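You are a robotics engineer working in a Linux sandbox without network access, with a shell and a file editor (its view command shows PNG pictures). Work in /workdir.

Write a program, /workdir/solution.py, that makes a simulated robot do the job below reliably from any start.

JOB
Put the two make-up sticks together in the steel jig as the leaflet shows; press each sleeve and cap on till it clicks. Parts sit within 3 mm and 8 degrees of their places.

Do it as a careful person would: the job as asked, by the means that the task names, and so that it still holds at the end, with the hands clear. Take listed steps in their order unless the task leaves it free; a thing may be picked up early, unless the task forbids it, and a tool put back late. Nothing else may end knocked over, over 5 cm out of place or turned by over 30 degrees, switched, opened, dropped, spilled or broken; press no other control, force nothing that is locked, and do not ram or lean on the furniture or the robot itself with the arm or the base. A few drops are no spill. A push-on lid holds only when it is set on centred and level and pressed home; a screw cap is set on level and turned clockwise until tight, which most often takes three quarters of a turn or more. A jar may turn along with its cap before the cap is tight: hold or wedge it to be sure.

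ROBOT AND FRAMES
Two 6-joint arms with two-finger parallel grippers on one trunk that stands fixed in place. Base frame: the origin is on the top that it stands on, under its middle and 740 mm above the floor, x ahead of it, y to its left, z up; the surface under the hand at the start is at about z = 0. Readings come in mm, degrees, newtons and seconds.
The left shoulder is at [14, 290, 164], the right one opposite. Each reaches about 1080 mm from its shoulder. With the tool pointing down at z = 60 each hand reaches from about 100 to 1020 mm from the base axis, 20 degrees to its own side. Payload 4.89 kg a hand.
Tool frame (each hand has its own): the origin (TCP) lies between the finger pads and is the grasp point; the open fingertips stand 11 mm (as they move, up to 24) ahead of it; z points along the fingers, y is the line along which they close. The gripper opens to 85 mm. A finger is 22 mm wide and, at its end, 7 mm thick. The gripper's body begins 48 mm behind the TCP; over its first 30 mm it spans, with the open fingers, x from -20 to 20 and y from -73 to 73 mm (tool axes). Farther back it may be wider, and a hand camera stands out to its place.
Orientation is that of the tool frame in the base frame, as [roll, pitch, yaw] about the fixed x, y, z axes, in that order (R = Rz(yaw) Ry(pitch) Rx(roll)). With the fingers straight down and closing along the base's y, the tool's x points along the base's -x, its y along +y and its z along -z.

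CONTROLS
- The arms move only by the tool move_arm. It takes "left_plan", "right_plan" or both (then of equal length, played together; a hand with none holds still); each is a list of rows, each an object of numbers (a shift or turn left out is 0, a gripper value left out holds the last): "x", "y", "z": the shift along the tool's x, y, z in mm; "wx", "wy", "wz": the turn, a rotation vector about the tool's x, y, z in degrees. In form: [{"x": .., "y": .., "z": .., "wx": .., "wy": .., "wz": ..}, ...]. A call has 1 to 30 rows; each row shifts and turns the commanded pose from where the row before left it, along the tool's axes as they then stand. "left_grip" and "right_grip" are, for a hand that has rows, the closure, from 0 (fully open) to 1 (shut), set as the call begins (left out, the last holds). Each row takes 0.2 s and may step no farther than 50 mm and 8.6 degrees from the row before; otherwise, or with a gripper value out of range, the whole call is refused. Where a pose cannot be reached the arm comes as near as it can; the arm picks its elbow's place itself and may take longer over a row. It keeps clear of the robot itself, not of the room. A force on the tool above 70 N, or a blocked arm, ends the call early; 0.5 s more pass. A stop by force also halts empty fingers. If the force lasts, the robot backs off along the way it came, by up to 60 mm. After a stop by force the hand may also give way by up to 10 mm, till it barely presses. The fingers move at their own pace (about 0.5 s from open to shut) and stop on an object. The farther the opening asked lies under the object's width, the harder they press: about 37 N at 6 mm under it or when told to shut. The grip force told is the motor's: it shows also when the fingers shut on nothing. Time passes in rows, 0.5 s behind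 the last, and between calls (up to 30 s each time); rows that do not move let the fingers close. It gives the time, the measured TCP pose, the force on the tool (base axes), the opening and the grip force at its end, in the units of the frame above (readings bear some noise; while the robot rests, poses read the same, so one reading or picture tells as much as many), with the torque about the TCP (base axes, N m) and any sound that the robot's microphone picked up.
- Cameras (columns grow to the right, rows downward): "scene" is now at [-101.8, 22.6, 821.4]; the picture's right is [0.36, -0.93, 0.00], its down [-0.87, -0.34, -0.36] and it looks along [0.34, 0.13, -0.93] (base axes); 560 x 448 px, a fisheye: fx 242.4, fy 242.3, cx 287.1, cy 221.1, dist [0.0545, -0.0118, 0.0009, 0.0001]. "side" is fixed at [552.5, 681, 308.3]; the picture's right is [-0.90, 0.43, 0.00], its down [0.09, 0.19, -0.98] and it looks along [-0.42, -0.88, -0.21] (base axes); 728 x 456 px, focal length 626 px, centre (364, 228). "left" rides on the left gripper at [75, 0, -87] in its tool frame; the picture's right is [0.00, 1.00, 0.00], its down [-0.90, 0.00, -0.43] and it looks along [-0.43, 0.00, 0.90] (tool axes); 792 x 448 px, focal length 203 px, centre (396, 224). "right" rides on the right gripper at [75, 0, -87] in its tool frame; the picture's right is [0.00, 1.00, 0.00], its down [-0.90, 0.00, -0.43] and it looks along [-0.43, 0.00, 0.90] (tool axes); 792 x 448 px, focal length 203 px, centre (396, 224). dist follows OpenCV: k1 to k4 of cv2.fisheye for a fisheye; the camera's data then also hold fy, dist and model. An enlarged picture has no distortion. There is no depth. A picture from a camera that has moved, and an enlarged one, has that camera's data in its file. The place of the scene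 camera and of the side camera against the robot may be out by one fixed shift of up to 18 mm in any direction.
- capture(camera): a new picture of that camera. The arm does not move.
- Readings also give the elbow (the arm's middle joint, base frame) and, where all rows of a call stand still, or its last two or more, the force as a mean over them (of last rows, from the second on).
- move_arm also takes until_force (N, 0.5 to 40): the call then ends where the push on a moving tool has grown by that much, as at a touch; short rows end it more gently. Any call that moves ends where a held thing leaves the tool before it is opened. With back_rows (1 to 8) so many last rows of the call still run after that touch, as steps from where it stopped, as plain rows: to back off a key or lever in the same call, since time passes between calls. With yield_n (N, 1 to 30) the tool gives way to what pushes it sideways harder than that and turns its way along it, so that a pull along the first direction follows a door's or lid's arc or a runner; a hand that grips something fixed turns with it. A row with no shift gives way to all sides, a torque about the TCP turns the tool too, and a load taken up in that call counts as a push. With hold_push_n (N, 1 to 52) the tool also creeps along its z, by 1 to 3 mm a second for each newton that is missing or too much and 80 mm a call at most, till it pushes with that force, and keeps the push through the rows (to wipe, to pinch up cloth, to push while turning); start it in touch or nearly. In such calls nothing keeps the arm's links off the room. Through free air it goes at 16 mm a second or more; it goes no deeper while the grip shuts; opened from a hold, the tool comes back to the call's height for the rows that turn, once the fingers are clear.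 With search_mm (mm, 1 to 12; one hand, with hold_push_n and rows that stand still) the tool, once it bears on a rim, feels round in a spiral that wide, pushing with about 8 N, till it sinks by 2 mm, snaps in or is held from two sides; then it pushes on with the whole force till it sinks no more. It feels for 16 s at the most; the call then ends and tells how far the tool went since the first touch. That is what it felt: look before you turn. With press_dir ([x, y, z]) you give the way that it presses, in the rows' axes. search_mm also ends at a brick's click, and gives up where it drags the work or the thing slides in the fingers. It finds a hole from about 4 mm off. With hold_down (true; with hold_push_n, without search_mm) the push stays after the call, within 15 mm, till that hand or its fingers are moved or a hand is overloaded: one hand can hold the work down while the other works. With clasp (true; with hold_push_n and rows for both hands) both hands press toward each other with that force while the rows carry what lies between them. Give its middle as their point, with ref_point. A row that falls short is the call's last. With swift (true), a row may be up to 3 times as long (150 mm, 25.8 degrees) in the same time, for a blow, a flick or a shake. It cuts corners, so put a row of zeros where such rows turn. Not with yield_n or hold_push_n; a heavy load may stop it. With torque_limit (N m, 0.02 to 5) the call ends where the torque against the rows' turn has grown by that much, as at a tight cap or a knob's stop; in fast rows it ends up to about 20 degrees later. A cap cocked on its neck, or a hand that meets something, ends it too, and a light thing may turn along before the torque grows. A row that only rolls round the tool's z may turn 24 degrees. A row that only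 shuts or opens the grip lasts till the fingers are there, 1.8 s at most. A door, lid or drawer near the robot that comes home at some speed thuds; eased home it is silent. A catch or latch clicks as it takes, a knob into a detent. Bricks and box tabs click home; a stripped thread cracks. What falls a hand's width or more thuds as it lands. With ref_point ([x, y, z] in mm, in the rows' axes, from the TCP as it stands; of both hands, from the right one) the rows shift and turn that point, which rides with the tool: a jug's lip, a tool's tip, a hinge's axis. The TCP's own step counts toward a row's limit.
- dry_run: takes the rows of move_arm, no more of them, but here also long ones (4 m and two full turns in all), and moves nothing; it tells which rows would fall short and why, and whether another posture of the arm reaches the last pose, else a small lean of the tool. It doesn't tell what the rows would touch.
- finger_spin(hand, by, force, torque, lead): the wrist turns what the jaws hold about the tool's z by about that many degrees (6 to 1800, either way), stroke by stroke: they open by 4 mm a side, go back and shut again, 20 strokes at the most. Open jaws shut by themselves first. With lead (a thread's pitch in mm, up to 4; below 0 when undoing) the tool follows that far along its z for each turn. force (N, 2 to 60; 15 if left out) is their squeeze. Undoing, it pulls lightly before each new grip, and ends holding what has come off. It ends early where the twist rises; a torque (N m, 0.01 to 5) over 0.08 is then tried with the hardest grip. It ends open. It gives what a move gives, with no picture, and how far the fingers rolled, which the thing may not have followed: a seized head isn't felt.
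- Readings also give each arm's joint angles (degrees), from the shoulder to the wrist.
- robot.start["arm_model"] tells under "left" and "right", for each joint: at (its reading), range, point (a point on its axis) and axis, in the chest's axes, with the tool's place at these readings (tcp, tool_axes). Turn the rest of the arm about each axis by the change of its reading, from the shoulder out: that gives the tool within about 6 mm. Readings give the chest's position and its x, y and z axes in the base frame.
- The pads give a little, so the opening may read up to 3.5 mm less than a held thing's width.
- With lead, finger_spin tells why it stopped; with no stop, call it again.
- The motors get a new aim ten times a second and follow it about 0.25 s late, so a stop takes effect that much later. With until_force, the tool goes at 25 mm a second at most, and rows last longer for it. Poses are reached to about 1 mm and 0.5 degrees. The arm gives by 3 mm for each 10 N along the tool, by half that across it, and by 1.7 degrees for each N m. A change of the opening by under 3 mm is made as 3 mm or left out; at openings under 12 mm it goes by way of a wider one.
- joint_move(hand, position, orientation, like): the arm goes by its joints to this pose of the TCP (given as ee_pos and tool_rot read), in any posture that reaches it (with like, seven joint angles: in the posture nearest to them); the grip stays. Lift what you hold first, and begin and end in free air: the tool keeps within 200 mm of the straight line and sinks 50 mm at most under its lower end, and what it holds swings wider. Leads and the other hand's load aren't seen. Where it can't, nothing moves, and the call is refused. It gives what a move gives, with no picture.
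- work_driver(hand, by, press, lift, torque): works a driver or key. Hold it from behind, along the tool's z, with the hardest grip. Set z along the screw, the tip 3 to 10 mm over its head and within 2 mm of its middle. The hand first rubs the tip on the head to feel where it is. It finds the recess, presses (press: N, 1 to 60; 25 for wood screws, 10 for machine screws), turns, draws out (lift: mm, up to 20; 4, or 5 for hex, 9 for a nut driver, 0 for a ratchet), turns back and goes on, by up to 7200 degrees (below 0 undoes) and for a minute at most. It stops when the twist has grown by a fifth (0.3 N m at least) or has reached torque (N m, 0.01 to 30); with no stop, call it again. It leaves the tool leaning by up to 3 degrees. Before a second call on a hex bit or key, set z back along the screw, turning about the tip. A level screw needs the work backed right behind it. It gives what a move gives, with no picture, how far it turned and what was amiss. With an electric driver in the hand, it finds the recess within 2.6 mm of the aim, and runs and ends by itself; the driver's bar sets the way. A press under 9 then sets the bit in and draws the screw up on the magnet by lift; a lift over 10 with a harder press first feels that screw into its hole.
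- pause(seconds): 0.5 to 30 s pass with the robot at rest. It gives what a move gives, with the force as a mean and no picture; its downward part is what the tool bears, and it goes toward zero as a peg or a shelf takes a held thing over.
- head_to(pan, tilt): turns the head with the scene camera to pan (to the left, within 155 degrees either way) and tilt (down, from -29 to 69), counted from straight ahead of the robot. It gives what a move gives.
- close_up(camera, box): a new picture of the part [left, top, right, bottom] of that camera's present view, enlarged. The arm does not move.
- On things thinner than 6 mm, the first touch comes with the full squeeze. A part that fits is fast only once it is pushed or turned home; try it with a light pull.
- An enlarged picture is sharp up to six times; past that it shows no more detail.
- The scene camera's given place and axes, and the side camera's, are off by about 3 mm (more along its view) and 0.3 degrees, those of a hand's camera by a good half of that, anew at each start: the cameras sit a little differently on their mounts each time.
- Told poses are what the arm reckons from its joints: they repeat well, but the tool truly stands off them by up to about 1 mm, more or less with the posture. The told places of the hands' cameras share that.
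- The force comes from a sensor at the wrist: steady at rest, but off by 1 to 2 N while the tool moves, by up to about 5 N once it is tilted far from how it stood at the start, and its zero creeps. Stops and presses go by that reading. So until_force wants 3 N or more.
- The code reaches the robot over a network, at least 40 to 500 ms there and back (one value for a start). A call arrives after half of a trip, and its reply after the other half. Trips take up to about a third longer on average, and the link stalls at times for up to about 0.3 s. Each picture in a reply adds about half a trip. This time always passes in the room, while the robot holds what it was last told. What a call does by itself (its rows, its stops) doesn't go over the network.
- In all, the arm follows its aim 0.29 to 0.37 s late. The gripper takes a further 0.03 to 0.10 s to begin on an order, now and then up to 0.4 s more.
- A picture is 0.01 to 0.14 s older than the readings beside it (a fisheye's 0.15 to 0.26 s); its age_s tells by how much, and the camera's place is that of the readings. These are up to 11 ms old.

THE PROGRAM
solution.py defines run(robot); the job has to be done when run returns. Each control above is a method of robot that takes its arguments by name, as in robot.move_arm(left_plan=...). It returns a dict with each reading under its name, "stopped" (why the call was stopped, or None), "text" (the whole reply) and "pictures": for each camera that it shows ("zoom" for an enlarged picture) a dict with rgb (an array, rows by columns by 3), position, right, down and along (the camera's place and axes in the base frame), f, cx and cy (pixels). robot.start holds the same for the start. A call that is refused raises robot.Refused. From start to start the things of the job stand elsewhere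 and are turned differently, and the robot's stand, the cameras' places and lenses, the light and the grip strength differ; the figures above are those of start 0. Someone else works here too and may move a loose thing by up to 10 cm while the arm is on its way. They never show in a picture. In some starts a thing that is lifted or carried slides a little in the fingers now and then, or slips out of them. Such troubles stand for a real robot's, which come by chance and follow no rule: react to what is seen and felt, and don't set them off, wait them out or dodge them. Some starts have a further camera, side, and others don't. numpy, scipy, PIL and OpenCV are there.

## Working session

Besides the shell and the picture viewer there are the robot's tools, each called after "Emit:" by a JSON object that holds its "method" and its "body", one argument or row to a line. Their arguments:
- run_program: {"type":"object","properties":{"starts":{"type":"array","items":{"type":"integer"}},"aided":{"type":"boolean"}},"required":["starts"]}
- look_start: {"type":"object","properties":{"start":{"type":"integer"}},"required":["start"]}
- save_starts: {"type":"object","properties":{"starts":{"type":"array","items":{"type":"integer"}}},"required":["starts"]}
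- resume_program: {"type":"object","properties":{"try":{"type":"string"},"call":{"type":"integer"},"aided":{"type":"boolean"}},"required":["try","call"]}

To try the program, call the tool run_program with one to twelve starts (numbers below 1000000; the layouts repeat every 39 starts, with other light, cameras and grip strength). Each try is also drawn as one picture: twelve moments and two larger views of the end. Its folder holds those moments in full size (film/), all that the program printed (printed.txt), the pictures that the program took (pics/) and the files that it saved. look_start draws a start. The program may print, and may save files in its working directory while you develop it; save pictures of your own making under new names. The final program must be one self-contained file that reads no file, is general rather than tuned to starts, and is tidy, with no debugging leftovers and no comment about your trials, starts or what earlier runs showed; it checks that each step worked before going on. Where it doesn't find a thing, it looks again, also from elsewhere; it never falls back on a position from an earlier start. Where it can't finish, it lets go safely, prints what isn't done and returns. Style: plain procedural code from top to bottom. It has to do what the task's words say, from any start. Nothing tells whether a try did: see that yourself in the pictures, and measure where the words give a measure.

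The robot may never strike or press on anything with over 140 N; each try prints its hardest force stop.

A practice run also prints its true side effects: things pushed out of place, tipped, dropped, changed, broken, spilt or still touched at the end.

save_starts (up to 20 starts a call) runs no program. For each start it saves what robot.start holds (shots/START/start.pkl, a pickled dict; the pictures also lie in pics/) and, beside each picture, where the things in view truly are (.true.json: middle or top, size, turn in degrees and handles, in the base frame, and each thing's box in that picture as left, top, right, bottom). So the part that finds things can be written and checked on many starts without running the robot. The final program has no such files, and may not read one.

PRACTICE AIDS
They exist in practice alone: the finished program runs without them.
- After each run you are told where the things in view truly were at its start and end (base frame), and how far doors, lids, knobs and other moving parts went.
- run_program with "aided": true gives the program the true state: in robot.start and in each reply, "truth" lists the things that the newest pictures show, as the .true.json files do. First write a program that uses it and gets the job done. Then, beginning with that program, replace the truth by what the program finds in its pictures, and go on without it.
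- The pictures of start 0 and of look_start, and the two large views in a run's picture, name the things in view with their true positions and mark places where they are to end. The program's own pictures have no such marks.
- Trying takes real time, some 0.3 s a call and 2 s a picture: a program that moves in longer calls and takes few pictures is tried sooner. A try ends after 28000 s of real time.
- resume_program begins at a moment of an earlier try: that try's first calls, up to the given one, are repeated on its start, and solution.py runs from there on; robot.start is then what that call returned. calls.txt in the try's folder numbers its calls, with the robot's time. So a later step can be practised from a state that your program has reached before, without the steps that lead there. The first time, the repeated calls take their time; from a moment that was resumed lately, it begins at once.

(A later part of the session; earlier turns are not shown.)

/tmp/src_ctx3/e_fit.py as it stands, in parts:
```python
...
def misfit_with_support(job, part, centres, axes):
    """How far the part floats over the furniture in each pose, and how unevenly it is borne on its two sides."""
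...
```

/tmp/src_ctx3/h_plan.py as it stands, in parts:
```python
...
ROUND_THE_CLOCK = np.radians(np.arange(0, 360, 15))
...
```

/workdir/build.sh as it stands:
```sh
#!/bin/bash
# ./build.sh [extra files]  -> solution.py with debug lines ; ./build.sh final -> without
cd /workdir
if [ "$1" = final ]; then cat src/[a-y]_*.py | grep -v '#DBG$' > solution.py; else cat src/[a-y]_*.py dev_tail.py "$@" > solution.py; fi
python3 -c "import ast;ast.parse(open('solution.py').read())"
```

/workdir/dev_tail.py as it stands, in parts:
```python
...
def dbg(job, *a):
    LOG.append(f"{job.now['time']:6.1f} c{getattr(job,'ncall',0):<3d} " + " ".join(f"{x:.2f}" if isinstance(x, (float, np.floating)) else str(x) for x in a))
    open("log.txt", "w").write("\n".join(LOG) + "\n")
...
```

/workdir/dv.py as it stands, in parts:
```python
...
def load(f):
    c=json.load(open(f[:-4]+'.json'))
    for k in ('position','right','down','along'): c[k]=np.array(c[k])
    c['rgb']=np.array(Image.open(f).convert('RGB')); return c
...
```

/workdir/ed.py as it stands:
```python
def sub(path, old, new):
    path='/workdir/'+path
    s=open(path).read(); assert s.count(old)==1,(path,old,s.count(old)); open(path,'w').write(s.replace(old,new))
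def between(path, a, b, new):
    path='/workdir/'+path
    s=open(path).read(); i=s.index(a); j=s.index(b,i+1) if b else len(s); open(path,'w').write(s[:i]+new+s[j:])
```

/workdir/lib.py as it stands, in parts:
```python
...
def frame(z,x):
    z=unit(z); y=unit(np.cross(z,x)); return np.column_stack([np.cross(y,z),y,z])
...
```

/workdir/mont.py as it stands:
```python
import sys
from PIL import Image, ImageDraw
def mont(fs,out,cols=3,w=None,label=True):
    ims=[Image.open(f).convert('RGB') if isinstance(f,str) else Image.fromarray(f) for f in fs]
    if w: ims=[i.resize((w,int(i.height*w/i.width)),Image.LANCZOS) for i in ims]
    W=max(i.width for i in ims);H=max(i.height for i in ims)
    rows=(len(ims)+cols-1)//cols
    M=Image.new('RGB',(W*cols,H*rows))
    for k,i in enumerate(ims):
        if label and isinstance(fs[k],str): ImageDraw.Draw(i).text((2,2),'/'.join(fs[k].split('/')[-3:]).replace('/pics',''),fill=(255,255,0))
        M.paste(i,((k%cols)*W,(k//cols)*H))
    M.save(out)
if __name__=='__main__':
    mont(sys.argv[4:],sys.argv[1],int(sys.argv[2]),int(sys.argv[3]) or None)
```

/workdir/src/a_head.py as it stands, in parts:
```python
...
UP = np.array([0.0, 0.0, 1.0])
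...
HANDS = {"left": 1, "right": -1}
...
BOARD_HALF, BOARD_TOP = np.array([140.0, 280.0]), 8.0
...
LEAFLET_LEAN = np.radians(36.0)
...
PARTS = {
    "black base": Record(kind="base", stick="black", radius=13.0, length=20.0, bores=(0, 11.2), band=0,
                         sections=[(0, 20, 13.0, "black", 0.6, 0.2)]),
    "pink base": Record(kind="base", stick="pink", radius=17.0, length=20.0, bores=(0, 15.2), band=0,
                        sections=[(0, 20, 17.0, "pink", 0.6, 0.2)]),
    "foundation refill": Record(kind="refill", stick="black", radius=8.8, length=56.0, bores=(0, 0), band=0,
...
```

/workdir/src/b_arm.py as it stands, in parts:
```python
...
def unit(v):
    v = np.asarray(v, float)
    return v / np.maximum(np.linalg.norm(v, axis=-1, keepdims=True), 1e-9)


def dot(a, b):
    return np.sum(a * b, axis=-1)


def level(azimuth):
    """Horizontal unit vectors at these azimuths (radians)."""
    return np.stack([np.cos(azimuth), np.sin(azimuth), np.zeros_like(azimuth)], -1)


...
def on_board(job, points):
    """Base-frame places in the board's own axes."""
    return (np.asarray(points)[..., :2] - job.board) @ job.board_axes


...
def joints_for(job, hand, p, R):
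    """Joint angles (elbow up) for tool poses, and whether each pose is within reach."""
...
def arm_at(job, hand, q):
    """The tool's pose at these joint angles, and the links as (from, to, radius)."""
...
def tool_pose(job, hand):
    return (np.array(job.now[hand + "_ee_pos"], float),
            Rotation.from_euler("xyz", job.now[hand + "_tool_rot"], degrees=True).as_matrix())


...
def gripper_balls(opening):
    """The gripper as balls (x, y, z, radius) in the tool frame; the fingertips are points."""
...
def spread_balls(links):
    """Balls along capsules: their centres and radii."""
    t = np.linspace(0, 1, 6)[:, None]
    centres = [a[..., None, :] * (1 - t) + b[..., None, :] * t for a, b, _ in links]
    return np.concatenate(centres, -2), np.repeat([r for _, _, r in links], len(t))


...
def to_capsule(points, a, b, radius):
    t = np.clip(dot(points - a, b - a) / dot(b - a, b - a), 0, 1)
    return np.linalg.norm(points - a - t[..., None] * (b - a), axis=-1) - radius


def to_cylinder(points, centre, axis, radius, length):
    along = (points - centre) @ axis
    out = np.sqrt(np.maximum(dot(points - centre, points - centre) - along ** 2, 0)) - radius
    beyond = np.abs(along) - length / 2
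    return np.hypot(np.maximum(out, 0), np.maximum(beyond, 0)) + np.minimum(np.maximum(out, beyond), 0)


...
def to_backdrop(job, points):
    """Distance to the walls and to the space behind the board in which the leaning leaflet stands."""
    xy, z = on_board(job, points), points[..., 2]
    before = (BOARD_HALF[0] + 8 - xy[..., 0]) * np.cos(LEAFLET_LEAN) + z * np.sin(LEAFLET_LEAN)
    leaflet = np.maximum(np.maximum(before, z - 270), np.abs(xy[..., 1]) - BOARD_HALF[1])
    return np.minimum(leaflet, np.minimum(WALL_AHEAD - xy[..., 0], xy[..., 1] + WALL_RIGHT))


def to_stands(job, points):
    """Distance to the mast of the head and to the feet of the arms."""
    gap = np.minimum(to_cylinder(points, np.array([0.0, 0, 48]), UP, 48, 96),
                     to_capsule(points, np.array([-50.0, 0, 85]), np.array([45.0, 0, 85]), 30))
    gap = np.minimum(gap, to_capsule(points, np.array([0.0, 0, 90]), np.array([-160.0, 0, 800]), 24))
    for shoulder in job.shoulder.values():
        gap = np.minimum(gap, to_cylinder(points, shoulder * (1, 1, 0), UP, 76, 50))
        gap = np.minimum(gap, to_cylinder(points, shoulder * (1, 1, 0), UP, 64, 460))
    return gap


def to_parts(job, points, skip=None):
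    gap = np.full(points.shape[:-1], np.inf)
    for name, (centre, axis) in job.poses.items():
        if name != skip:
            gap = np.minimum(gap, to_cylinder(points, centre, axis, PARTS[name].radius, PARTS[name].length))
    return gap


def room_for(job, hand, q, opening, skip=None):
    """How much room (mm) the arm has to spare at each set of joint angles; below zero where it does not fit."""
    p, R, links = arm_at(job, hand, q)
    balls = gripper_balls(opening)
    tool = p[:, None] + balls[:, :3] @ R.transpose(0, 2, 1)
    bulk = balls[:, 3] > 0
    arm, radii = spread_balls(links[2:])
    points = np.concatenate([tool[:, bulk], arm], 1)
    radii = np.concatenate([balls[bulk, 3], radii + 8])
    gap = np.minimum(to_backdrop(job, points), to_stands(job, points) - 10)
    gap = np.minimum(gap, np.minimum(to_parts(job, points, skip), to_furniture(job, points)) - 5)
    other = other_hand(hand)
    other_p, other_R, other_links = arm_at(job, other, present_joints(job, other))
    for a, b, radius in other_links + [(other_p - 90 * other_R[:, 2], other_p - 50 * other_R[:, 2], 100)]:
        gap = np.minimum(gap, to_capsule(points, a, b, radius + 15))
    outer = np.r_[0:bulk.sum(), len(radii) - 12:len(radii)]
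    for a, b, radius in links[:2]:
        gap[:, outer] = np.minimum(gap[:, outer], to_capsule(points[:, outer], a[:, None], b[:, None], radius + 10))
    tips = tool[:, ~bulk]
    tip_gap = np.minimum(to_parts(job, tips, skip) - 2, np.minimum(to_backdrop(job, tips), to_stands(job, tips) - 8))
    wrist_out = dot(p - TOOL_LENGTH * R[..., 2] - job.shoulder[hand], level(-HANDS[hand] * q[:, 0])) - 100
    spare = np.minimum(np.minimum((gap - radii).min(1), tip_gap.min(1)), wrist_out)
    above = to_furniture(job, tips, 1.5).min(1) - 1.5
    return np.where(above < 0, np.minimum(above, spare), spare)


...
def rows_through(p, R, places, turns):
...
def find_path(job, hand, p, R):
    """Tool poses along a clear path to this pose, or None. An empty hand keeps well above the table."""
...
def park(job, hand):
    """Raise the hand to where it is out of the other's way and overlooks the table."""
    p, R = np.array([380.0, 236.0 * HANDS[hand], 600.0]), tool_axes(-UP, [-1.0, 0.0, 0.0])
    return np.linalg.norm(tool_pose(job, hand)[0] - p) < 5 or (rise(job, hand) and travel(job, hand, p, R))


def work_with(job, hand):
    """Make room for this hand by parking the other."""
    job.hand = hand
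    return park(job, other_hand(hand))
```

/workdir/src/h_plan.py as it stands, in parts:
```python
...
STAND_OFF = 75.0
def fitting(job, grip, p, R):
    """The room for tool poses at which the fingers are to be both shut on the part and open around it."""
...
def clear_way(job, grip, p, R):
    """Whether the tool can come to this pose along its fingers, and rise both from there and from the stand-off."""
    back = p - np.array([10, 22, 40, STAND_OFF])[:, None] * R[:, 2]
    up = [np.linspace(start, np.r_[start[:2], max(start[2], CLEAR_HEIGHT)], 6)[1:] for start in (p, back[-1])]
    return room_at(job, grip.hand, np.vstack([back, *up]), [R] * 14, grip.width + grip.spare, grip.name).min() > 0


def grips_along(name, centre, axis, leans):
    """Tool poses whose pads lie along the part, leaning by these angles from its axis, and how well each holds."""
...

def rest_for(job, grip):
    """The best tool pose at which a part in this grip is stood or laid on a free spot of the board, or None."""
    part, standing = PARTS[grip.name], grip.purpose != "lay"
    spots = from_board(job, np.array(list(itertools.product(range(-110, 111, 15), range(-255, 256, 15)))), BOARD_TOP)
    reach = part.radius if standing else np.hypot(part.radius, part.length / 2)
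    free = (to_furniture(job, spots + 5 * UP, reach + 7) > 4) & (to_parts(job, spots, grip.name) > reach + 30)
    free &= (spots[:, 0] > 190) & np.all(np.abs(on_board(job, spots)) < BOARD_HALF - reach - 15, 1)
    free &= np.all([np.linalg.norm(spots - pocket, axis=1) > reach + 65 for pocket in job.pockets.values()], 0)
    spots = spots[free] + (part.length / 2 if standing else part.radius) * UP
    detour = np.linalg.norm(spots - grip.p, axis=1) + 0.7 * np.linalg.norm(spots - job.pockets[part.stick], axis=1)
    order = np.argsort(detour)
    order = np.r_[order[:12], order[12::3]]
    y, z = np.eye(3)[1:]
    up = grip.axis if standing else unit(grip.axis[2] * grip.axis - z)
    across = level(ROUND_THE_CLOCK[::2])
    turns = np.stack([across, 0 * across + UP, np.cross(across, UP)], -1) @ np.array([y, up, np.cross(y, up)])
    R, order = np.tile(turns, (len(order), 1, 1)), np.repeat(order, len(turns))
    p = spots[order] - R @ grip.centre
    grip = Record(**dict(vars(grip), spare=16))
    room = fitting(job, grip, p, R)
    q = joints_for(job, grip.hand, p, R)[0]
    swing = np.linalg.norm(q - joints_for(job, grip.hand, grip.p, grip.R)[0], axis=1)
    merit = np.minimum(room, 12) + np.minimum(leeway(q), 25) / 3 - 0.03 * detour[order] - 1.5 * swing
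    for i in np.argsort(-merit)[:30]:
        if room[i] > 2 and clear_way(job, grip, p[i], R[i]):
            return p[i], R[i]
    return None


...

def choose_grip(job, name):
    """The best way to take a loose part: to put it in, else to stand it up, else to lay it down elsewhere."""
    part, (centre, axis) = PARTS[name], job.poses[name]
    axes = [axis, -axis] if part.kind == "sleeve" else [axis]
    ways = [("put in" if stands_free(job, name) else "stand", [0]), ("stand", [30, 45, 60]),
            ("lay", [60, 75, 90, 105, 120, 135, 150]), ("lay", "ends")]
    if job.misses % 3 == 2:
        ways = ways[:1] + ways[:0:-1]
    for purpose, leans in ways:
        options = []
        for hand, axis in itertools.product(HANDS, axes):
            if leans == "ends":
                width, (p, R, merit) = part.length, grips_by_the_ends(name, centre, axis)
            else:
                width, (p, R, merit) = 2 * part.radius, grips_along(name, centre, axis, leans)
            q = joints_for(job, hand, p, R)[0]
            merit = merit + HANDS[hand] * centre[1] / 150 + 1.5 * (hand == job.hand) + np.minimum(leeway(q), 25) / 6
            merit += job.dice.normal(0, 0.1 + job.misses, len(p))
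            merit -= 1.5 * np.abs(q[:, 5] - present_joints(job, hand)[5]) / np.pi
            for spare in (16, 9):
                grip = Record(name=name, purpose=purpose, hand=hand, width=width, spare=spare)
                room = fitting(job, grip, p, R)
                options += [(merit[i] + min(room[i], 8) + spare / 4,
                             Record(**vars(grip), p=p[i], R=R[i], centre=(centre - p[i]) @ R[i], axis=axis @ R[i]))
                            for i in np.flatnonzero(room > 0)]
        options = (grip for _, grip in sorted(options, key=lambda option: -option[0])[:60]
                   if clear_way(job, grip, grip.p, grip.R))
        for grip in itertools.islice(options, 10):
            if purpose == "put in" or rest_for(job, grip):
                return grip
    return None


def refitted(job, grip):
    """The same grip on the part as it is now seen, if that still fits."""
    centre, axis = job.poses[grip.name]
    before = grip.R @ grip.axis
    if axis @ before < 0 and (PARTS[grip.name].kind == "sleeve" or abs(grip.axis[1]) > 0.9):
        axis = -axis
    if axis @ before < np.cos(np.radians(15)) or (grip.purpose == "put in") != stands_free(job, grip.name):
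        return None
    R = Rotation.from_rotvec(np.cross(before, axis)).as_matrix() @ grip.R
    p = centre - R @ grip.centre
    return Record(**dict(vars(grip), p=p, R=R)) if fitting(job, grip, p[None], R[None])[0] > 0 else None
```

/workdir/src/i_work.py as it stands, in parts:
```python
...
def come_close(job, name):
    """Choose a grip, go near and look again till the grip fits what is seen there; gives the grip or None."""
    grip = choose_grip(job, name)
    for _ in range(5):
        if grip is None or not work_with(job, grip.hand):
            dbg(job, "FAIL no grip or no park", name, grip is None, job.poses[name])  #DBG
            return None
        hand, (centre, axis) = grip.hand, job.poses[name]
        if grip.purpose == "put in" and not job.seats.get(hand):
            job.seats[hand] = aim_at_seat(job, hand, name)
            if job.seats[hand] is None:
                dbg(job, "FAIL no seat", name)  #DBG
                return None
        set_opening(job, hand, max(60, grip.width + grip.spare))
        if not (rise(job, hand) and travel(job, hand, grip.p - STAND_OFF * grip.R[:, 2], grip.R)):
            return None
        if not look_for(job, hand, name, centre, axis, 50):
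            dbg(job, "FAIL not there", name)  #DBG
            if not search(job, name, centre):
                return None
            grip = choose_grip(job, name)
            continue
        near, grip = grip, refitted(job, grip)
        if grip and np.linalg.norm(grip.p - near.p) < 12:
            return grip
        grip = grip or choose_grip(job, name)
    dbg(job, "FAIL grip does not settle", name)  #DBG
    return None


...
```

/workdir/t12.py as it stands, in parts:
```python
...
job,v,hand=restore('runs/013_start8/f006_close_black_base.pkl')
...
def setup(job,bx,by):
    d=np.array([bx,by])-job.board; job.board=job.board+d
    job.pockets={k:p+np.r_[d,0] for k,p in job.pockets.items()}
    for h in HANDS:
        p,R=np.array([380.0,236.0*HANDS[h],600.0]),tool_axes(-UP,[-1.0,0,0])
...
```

```bash
cd /workdir && python3 - <<'E'
import json,glob,numpy as np
for s in range(0,39):
    T={}
    for f in glob.glob(f'shots/{s}/pics/*.true.json'):
        d=json.load(open(f)); d=d if isinstance(d,list) else d.get('things',d)
        for t in d: T[t['name']]=t
    L=T.get('stick leaflet'); J=T.get('steel jig')
    if L and J:
        b=np.array(J['centre'][:2])+(30,0)
        print(s,(np.array(L['centre'][:2])-b).round().tolist(),L.get('yaw',L.get('turn')),end=' | ')
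print(L)
E
python3 mont.py /tmp/m.png 2 800 runs/013_start8/pics/00[1-9]_left.png shots/5/pics/000_scene.png
```

```text
0 [281.0, -49.0] -94.0 | 1 [279.0, -7.0] -85.0 | 4 [258.0, -16.0] -92.0 | 5 [261.0, 34.0] -91.0 | 6 [274.0, -44.0] -85.0 | 9 [272.0, 41.0] -85.0 | 10 [275.0, -14.0] -92.0 | 11 [274.0, 41.0] -94.0 | 12 [261.0, -34.0] -91.0 | 13 [280.0, -10.0] -87.0 | 15 [267.0, 5.0] -91.0 | 18 [280.0, -43.0] -91.0 | 20 [276.0, 6.0] -87.0 | 21 [263.0, 41.0] -90.0 | 23 [273.0, -41.0] -85.0 | 24 [266.0, 33.0] -88.0 | 25 [278.0, 34.0] -93.0 | 26 [265.0, -23.0] -93.0 | 28 [266.0, -42.0] -92.0 | 29 [273.0, 42.0] -90.0 | 32 [274.0, -48.0] -89.0 | 33 [267.0, 3.0] -90.0 | 35 [262.0, -15.0] -89.0 | 36 [269.0, -20.0] -92.0 | 37 [257.0, 32.0] -90.0 | {'name': 'stick leaflet', 'centre': [545.0, -28.0, 133.0], 'size': [420.0, 193.0, 265.0], 'yaw': -87.0, 'tilt': 0, 'foot_top_z': [0.0, 265.0], 'box': [0, 150, 348, 337]}
```

View /tmp/m.png

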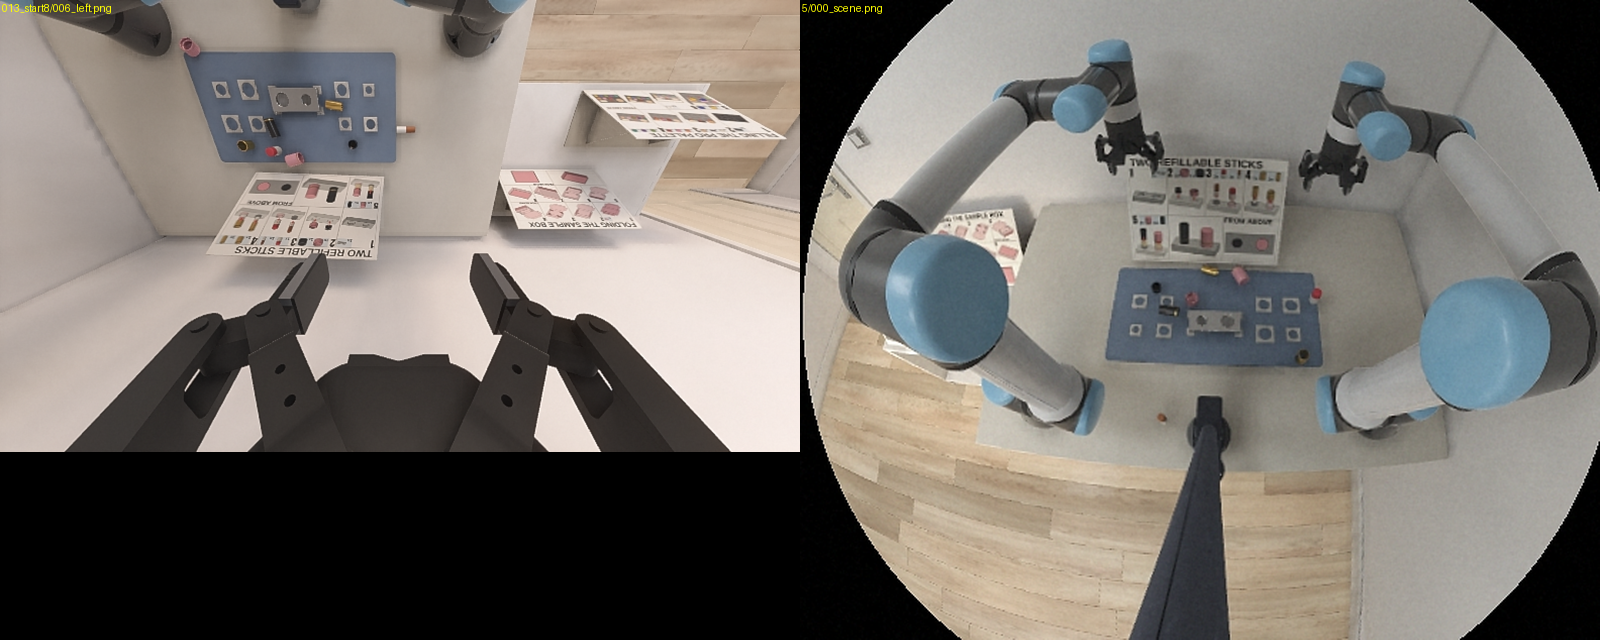

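```bash
cd /workdir && python3 - <<'E'
from ed import *
sub('src/h_plan.py','("stand", [30, 45, 60])','("stand", [30, 45, 60, 70])')
sub('src/b_arm.py','''    before = (BOARD_HALF[0] + 8 - xy[..., 0]) * np.cos(LEAFLET_LEAN) + z * np.sin(LEAFLET_LEAN)
''','''    foot = max([BOARD_HALF[0] + 8] + [on_board(job, centre)[0] + 12 for centre, _ in job.poses.values()])
    before = (foot - xy[..., 0]) * np.cos(LEAFLET_LEAN) + z * np.sin(LEAFLET_LEAN)
''')
sub('src/b_arm.py','''    """Distance to the walls and to the space behind the board in which the leaning leaflet stands."""''','''    """Distance to the walls and to the space behind the board and all parts, in which the leaning leaflet stands."""''')
E
./build.sh; (python3 t12.py 1 > /tmp/a.txt & python3 t12.py 2 > /tmp/b.txt; wait); cat /tmp/a.txt /tmp/b.txt
python3 - <<'E'
import sys; sys.path.insert(0,'/workdir')
from t12 import *
setup(job,316,85); name='pink base'; c=np.array([195,-36,18.]); job.poses={name:(c,-UP)}; job.seated=[]
for hand in HANDS:
    p,R,m=grips_along(name,c,-UP,[60,75,90,105,120,135,150])
    g=Record(name=name,purpose='lay',hand=hand,width=34,spare=16); room=fitting(job,g,p,R)
    ok=[i for i in np.flatnonzero(room>0) if clear_way(job,g,p[i],R[i])]
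    rs=[rest_for(job,Record(**vars(g),p=p[i],R=R[i],centre=(c-p[i])@R[i],axis=-UP@R[i])) is not None for i in ok[::8]]
    print(hand,len(p),(room>0).sum(),len(ok),[(round(R[i][2,2],1).item(),round(R[i][2,0],1).item(),r) for i,r in zip(ok[::8],rs)][:24])
E
```

```text
[265.82 -54.16] {'black': array([235.68, -21.29,  28.  ]), 'pink': array([235.95, -87.29,  28.  ])}
foundation refill base [ 345. -315.   42.] board [  28. -225.] [-0. -0. -1.]
pink base base [347. 281.  18.] board [ 82. 254.] [-0. -0. -1.]
Counter({'stand': 55, 'lay': 52, 'put in': 9, None: 2, 'lay ends': 2}) 0.816563892364502
[265.82 -54.16] {'black': array([235.68, -21.29,  28.  ]), 'pink': array([235.95, -87.29,  28.  ])}
blush refill base [285. 117.  32.] board [-31.  88.] [-0. -0. -1.]
foundation refill base [60. 37.  9.] board [-156.  -46.] [-0.3 -1.   0. ]
foundation refill base [  45. -132.   28.] board [-172. -125.] [-0. -0. -1.]
foundation refill base [ 164. -189.   36.] board [ -53. -236.] [-0. -0. -1.]
Counter({'lay': 49, 'stand': 47, 'put in': 15, 'lay ends': 5, None: 4}) 0.9002431352933248
[265.82 -54.16] {'black': array([235.68, -21.29,  28.  ]), 'pink': array([235.95, -87.29,  28.  ])}
left 1920 244 228 [(-0.5, 0.9, True), (-0.9, 0.5, False), (-0.9, 0.5, False), (-0.9, 0.5, False), (-0.7, 0.7, True), (-0.9, -0.5, True), (-0.9, 0.5, False), (-0.5, 0.9, True), (-0.9, 0.5, False), (-0.7, 0.7, True), (-0.7, -0.7, True), (-0.9, 0.5, False), (-0.9, 0.5, False), (-0.9, -0.5, True), (-0.9, -0.5, True), (-0.9, -0.5, True), (-0.9, -0.5, True), (-0.9, -0.5, True), (-0.9, 0.5, False), (-0.9, 0.5, False), (-0.9, 0.5, False), (-0.9, -0.5, True), (-0.9, -0.5, True), (-0.9, 0.5, False)]
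right 1920 237 190 [(-0.5, 0.9, True), (-0.9, 0.5, False), (-0.9, 0.5, False), (-0.9, 0.5, False), (-0.7, 0.7, True), (-0.9, -0.5, True), (-0.9, 0.5, False), (-0.9, -0.5, True), (-0.9, -0.5, True), (-0.9, -0.5, True), (-0.9, -0.5, True), (-0.7, -0.7, True), (-0.9, -0.5, True), (-0.9, -0.5, True), (-0.9, -0.5, True), (-0.7, -0.7, True), (-0.9, 0.5, False), (-0.9, 0.5, False), (-0.9, 0.5, False), (-0.9, 0.5, False), (-0.9, 0.5, False), (-0.9, 0.5, False), (-0.9, 0.5, False), (-0.7, 0.7, True)]
```

```bash
cd /workdir && python3 - <<'E'
from ed import *
H='src/h_plan.py'
sub(H,'''def rest_for(job, grip):''','''def at_rest(grip, axes):
    """Which way is up in the tool's frame when a part with this axis in it is set down, and its centre's height."""
    if grip.purpose == "lay":
        return unit(axes[..., 2:] * axes - UP), PARTS[grip.name].radius
    return axes, PARTS[grip.name].length / 2


def can_rest(grip, centres, axes):
    """Whether the gripper stays above the board when it sets down a part that has these poses in the tool's frame."""
    up, height = at_rest(grip, axes)
    balls = gripper_balls(grip.width)
    heights = height + dot(balls[:, :3] - centres[:, None], up[:, None]) - balls[:, 3]
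    return np.all(heights > np.where(balls[:, 3] > 0, 9, 2), 1)


def rest_for(job, grip):''')
sub(H,'''    spots = spots[free] + (part.length / 2 if standing else part.radius) * UP
''','''    up, height = at_rest(grip, grip.axis)
    spots = spots[free] + height * UP
''')
sub(H,'''    y, z = np.eye(3)[1:]
    up = grip.axis if standing else unit(grip.axis[2] * grip.axis - z)
    across = level(ROUND_THE_CLOCK[::2])
''','''    y, across = np.eye(3)[1], level(ROUND_THE_CLOCK[::2])
''')
sub(H,'''    part, standing = PARTS[grip.name], grip.purpose != "lay"
''','''    part = PARTS[grip.name]
''')
sub(H,'''    reach = part.radius if standing else np.hypot(part.radius, part.length / 2)''','''    reach = np.hypot(part.radius, part.length / 2) if grip.purpose == "lay" else part.radius''')
between(H,'''            for spare in (16, 9):''','''        options = (grip for''','''            centres, held_axes = ((centre - p)[:, None] @ R)[:, 0], axis @ R
            for spare in (16, 9):
                grip = Record(name=name, purpose=purpose, hand=hand, width=width, spare=spare)
                room = np.where(can_rest(grip, centres, held_axes), fitting(job, grip, p, R), 0)
                options += [(merit[i] + min(room[i], 8) + spare / 4,
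                             Record(**vars(grip), p=p[i], R=R[i], centre=centres[i], axis=held_axes[i]))
                            for i in np.flatnonzero(room > 0)]
''')
sub(H,'''        options = (grip for _, grip in sorted(options, key=lambda option: -option[0])[:60]
                   if clear_way(job, grip, grip.p, grip.R))
''','''        options = (grip for _, grip in sorted(options, key=lambda option: -option[0])[:200]
                   if clear_way(job, grip, grip.p, grip.R))
''')
E
./build.sh; (python3 t12.py 1 > /tmp/a.txt & python3 t12.py 2 > /tmp/b.txt; wait); cat /tmp/a.txt /tmp/b.txt | grep -v black\'
```

```text
Counter({'stand': 68, 'lay': 41, 'put in': 9, 'lay ends': 2}) 0.638597842057546
foundation refill base [60. 37.  9.] board [-156.  -46.] [-0.3 -1.   0. ]
Counter({'stand': 64, 'lay': 35, 'put in': 15, 'lay ends': 5, None: 1}) 0.6607289413611094
```

```bash
cd /workdir && cat > dev_dry.py <<'E'

def assemble(job):
    rng=np.random.default_rng(1); out=[]
    for h in HANDS: park(job,h)
    real=job.board.copy(); pockets=dict(job.pockets)
    for k in range(170):
        d=np.array([rng.choice([216,266,316]),rng.uniform(-105,95)])-real; job.board=real+d
        job.pockets={s:p+np.r_[d,0] for s,p in pockets.items()}
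        name=list(PARTS)[rng.integers(8)]; part=PARTS[name]
        while True:
            c=np.r_[rng.uniform(30,380),rng.uniform(-420,420),60.]
            axis=level(np.array(rng.uniform(0,6.28))) if rng.random()<0.8 else UP*rng.choice([1,-1])
            for _ in range(6): c=c-UP*misfit_with_support(job,part,c[None],axis[None])[0][0]
            if misfit_with_support(job,part,c[None],axis[None])[1][0]<0.5 and to_stands(job,c)>part.radius+12: break
        job.poses={name:(c,axis)}
        g=choose_grip(job,name)
        if g is None: continue
        goals=[(g.p,g.R)]+([rest_for(job,g)] if g.purpose!='put in' else [])
        for p,R in goals:
            path=find_path(job,g.hand,p-STAND_OFF*R[:,2],R)
            if path is None: dbg(job,'nopath',g.hand,p,R[:,2]); continue
            idx=np.unique(np.linspace(0,len(path[0])-1,26).round().astype(int))
            P=list(path[0][idx])+[p-40*R[:,2],p]; T=list(path[1][idx])+[R,R]
            try: txt=job.robot.dry_run(**{g.hand+'_plan':rows_through(*tool_pose(job,g.hand),P,T)})['text']
            except Exception as e: txt='REFUSED '+str(e)
            q=joints_for(job,g.hand,p,R)[0]
            out.append((g.hand,p,R,q,txt,np.array(P),np.array(T)))
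    import pickle; pickle.dump(out,open('dry.pkl','wb'))
E
./build.sh dev_dry.py
```

```text
(no output)
```

Emit:
{"method": "run_program", "body": {
  "starts": [1],
  "aided": true
}}

```text
start 1: the program ran to its end; ended at 243 s after 337 calls; force stops 0; side effects: none; picture: runs/014_start1/film.png
truly, at the start (base frame, mm): black twist base middle [293.0, 99.0, 18.0], turned 178.0 degrees; foundation refill middle [395.0, 59.0, 36.0], turned 153.0 degrees; pink twist base middle [268.0, -272.0, 18.0], turned -26.0 degrees; blush refill middle [429.0, -39.0, 32.0], turned 48.0 degrees; slim gold sleeve middle [397.0, 241.0, 19.0], turned -176.0 degrees; black stick cap middle [396.0, 117.0, 21.0], turned -75.0 degrees; wide gold sleeve middle [227.0, 169.0, 26.0], turned -115.0 degrees; pink stick cap middle [441.0, 21.0, 25.0], turned 117.0 degrees; stick leaflet middle [595.0, -12.0, 133.0], turned -85.0 degrees; blue work board middle [316.0, -5.0, 7.0], turned -90.0 degrees; steel jig middle [286.0, -5.0, 18.0], turned -90.0 degrees
truly, at the end (base frame, mm): black twist base middle [293.0, 99.0, 18.0], turned 178.0 degrees; foundation refill middle [395.0, 59.0, 36.0], turned 153.0 degrees; pink twist base middle [268.0, -272.0, 18.0], turned -26.0 degrees; blush refill middle [429.0, -39.0, 32.0], turned 48.0 degrees; slim gold sleeve middle [397.0, 241.0, 19.0], turned -176.0 degrees; black stick cap middle [396.0, 117.0, 21.0], turned -75.0 degrees; wide gold sleeve middle [227.0, 169.0, 26.0], turned -115.0 degrees; pink stick cap middle [441.0, 21.0, 25.0], turned 117.0 degrees
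Not done: black base, pink base, foundation refill, blush refill, slim sleeve, wide sleeve, black cap, pink cap
```

```bash
cd /workdir && cat runs/014_start1/log.txt | grep -c nopath; python3 - <<'E'
import pickle,re,collections,numpy as np
np.set_printoptions(precision=2,suppress=True,linewidth=200)
D=pickle.load(open('runs/014_start1/dry.pkl','rb')); print(len(D))
C=collections.Counter(re.sub(r'[-\d.]+','#',d[4])[:140] for d in D)
for k,v in C.most_common(6): print(v,repr(k))
ok=C.most_common(1)[0][0]
for d in D:
    if re.sub(r'[-\d.]+','#',d[4])[:140]!=ok: print(d[0],d[1].round(),d[2][:,2],d[2][:,0],np.degrees(d[3]).round(),len(d[5]),d[4][:230].replace('\n',' '))
print(np.sort([np.degrees(d[3][2]) for d in D])[-20:])
E
```

```text
0
328
319 'every row is in reach'
3 "right hand would fall short: row # (row #: the arm would meet the robot's body; short by # mm and # degrees; no clear posture reaches the la"
2 "left hand would fall short: row # (row #: the arm would meet the robot's body; short by # mm and # degrees; no clear posture reaches the las"
1 'right hand would fall short: row # (row #: the arm would meet the other arm; short by # mm and # degrees; another posture of the arm reaches'
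1 "right hand would fall short: row # (row #: the arm would meet the robot's body; short by # mm and # degrees; another posture of the arm reac"
1 "left hand would fall short: row #, # (row #: the arm would meet the robot's body; short by # mm and # degrees; no clear posture reaches the "
left [ 183. -417.   33.] [-0.35 -0.1  -0.93] [ 0.82 -0.52 -0.25] [  67.   58.   51.  106.   69. -144.] 28 left hand would fall short: row 28 (row 28: the arm would meet the robot's body; short by 24.0 mm and 0.0 degrees; no clear posture reaches the last pose from here; it does with the tool turned by [-25.0, 16.0, 7.0] degrees about 
right [ 120. -305.   26.] [-0.85 -0.19 -0.5 ] [-0.49 -0.11  0.87] [  6.   8. 146.  94.  96.  -3.] 20 right hand would fall short: row 20 (row 20: the arm would meet the robot's body; short by 23.0 mm and 0.0 degrees; no clear posture reaches the last pose from here; it does with the tool turned by [-15.0, -3.0, 26.0] degrees abou
right [191. 313.  29.] [-0.02  0.26 -0.97] [ 0.09 -0.96 -0.26] [ 67.  40.  90. 143.  83. -27.] 28 right hand would fall short: row 26 (row 26: the arm would meet the other arm; short by 6.0 mm and 1.0 degrees; another posture of the arm reaches the last pose)
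left [ 189. -403.   36.] [-0.5   0.   -0.87] [0.01 1.   0.  ] [ 64.  61.  43.  90.  63. -30.] 28 left hand would fall short: row 28 (row 28: the arm would meet the robot's body; short by 27.0 mm and 0.0 degrees; no clear posture reaches the last pose from here)
right [205. 354.  31.] [ 0.08  0.49 -0.87] [-0.13 -0.86 -0.5 ] [ 67.  43.  92. 165.  83. -12.] 27 right hand would fall short: row 27 (row 27: the arm would meet the robot's body; short by 11.0 mm and 0.0 degrees; no clear posture reaches the last pose from here; it does with the tool turned by [-9.0, 11.0, 5.0] degrees about 
right [357. 177.  33.] [ 0.43 -0.75 -0.5 ] [ 0.25 -0.43  0.87] [ 66.  59.  55.  68. 134. -34.] 28 right hand would fall short: row 26 (row 26: the arm would meet the robot's body; short by 6.0 mm and 1.0 degrees; another posture of the arm reaches the last pose)
left [ 190. -373.   30.] [-0.17  0.2  -0.97] [-0.63  0.73  0.26] [69. 60. 43. 89. 85. 20.] 28 left hand would fall short: row 27, 28 (row 27: the arm would meet the robot's body; short by 13.0 mm and 0.0 degrees; no clear posture reaches the last pose from here)
left [ 356. -185.   37.] [ 0.43  0.75 -0.5 ] [0.25 0.43 0.87] [ 67.  60.  53.  66. 134. -34.] 28 left hand would fall short: row 26 (row 26: the arm would meet the robot's body; short by 10.0 mm and 3.0 degrees; another posture of the arm reaches the last pose)
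right [216. 399.  39.] [-0. -0. -1.] [-0.5  -0.87  0.  ] [ 70.  56.  53. 108.  90.  10.] 28 right hand would fall short: row 28 (row 28: the arm would meet the robot's body; short by 6.0 mm and 0.0 degrees; no clear posture reaches the last pose from here; it does with the tool turned by [8.0, 13.0, 0.0] degrees about th
[144.63 145.42 146.22 147.07 147.28 147.65 148.96 149.05 149.67 149.68 149.93 150.27 150.43 151.18 151.94 151.99 153.56 154.03 154.52 154.78]
```

```bash
cd /workdir && python3 - <<'E'
from ed import *
H='src/h_plan.py'; B='src/b_arm.py'
between(B,'def to_stands(','def to_parts(','''def to_mast(points):
    gap = np.minimum(to_cylinder(points, np.array([0.0, 0, 48]), UP, 48, 96),
                     to_capsule(points, np.array([-50.0, 0, 85]), np.array([45.0, 0, 85]), 30))
    return np.minimum(gap, to_capsule(points, np.array([0.0, 0, 90]), np.array([-160.0, 0, 800]), 24))


def to_stands(job, points):
    """Distance to the mast of the head and to the feet of the arms."""
    gap = to_mast(points)
    for shoulder in job.shoulder.values():
        gap = np.minimum(gap, to_cylinder(points, shoulder * (1, 1, 0), UP, 76, 50))
        gap = np.minimum(gap, to_cylinder(points, shoulder * (1, 1, 0), UP, 64, 460))
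    return gap


''')
sub(B,'''    spare = np.minimum(np.minimum((gap - radii).min(1), tip_gap.min(1)), wrist_out)
''','''    upper_arm = to_mast(spread_balls(links[1:3])[0]).min(1) - 85
    spare = np.min([(gap - radii).min(1), tip_gap.min(1), wrist_out, upper_arm], 0)
''')
sub(H,'''def choose_grip(job, name):
    """The best way to take a loose part: to put it in, else to stand it up, else to lay it down elsewhere."""''','''def grips_for(job, name):
    """Ways to take a loose part, the best first: to put it in, else to stand it up, else to lay it down elsewhere."""''')
between(H,'''        options = (grip for''','def refitted(','''        offered = []
        for _, grip in sorted(options, key=lambda option: -option[0])[:300]:
            if len(offered) < 10 and not any(other.hand == grip.hand and np.trace(other.R.T @ grip.R) > 2.9
                                             for other in offered) and clear_way(job, grip, grip.p, grip.R):
                offered.append(grip)
                if purpose == "put in" or rest_for(job, grip):
                    yield grip


def within_reach(job, grip):
    """Whether there is a way to this grip that the robot itself finds clear of its own body."""
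    path = find_path(job, grip.hand, grip.p - STAND_OFF * grip.R[:, 2], grip.R)
    if path is None:
        return False
    some = np.linspace(0, len(path[0]) - 1, 25).astype(int)
    rows = rows_through(*tool_pose(job, grip.hand), [*path[0][some], grip.p], [*path[1][some], grip.R])
    job.ncall += 1  #DBG
    try:
        return "fall short" not in job.robot.dry_run(**{grip.hand + "_plan": rows})["text"]
    except job.robot.Refused:
        return False


def choose_grip(job, name):
    """The best grip that the arm can get to once the other one is parked, or None."""
    for grip in grips_for(job, name):
        if work_with(job, grip.hand) and within_reach(job, grip):
            return grip
        dbg(job, "out of reach", grip.hand, grip.p, grip.R[:, 2])  #DBG
    return None


''')
sub('src/i_work.py','''        if grip is None or not work_with(job, grip.hand):
            dbg(job, "FAIL no grip or no park", name, grip is None, job.poses[name])  #DBG''','''        if grip is None:
            dbg(job, "FAIL no grip", name, job.poses[name])  #DBG''')
E
./build.sh; sed -i 's/g=choose_grip(job,name)/g=next(grips_for(job,name),None)/' t12.py; python3 - <<'E'
import sys; sys.path.insert(0,'/workdir')
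from t12 import *
D=pickle.load(open('runs/014_start1/dry.pkl','rb'))
r=[(round(float(to_mast(spread_balls(arm_at(job,d[0],d[3][None])[2][1:3])[0]).min())),'short' in d[4]) for d in D]
print(sorted(r)[:26])
E
```

```text
[265.82 -54.16] {'black': array([235.68, -21.29,  28.  ]), 'pink': array([235.95, -87.29,  28.  ])}
[(93, True), (94, False), (95, True), (101, False), (108, False), (109, False), (110, False), (111, False), (112, True), (114, True), (115, False), (115, True), (118, False), (118, False), (120, False), (124, True), (125, False), (130, True), (132, False), (133, False), (135, False), (136, False), (138, False), (138, False), (140, False), (140, True)]
```

```bash
cd /workdir && python3 - <<'E'
from ed import *
B='src/b_arm.py'
between(B,'def to_mast(','def to_parts(','''def to_stands(job, points):
    """Distance to the mast of the head and to the feet of the arms."""
    gap = np.minimum(to_cylinder(points, np.array([0.0, 0, 48]), UP, 48, 96),
                     to_capsule(points, np.array([-50.0, 0, 85]), np.array([45.0, 0, 85]), 30))
    gap = np.minimum(gap, to_capsule(points, np.array([0.0, 0, 90]), np.array([-160.0, 0, 800]), 24))
    for shoulder in job.shoulder.values():
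        gap = np.minimum(gap, to_cylinder(points, shoulder * (1, 1, 0), UP, 76, 50))
        gap = np.minimum(gap, to_cylinder(points, shoulder * (1, 1, 0), UP, 64, 460))
    return gap


''')
sub(B,'''    upper_arm = to_mast(spread_balls(links[1:3])[0]).min(1) - 85
    spare = np.min([(gap - radii).min(1), tip_gap.min(1), wrist_out, upper_arm], 0)
''','''    spare = np.min([(gap - radii).min(1), tip_gap.min(1), wrist_out], 0)
''')
E
./build.sh
```

```text
(no output)
```

Emit:
{"method": "run_program", "body": {
  "starts": [1],
  "aided": true
}}

```text
start 1: the program ran to its end; ended at 788 s after 406 calls; force stops 0; side effects: none; picture: runs/015_start1/film.png
truly, at the start (base frame, mm): black twist base middle [293.0, 99.0, 18.0], turned 178.0 degrees; foundation refill middle [395.0, 59.0, 36.0], turned 153.0 degrees; pink twist base middle [268.0, -272.0, 18.0], turned -26.0 degrees; blush refill middle [429.0, -39.0, 32.0], turned 48.0 degrees; slim gold sleeve middle [397.0, 241.0, 19.0], turned -176.0 degrees; black stick cap middle [396.0, 117.0, 21.0], turned -75.0 degrees; wide gold sleeve middle [227.0, 169.0, 26.0], turned -115.0 degrees; pink stick cap middle [441.0, 21.0, 25.0], turned 117.0 degrees; stick leaflet middle [595.0, -12.0, 133.0], turned -85.0 degrees; blue work board middle [316.0, -5.0, 7.0], turned -90.0 degrees; steel jig middle [286.0, -5.0, 18.0], turned -90.0 degrees
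truly, at the end (base frame, mm): black twist base middle [286.0, 28.0, 30.0], turned -139.0 degrees; foundation refill middle [286.0, 28.0, 55.0], turned -44.0 degrees; pink twist base middle [285.0, -39.0, 30.0], turned -86.0 degrees; blush refill middle [286.0, -39.0, 51.0], turned -131.0 degrees; slim gold sleeve middle [286.0, 28.0, 57.0], turned -52.0 degrees; black stick cap middle [286.0, 28.0, 65.0], turned -140.0 degrees; wide gold sleeve middle [285.0, -39.0, 53.0], turned 61.0 degrees; pink stick cap middle [285.0, -39.0, 61.0], turned 55.0 degrees
```

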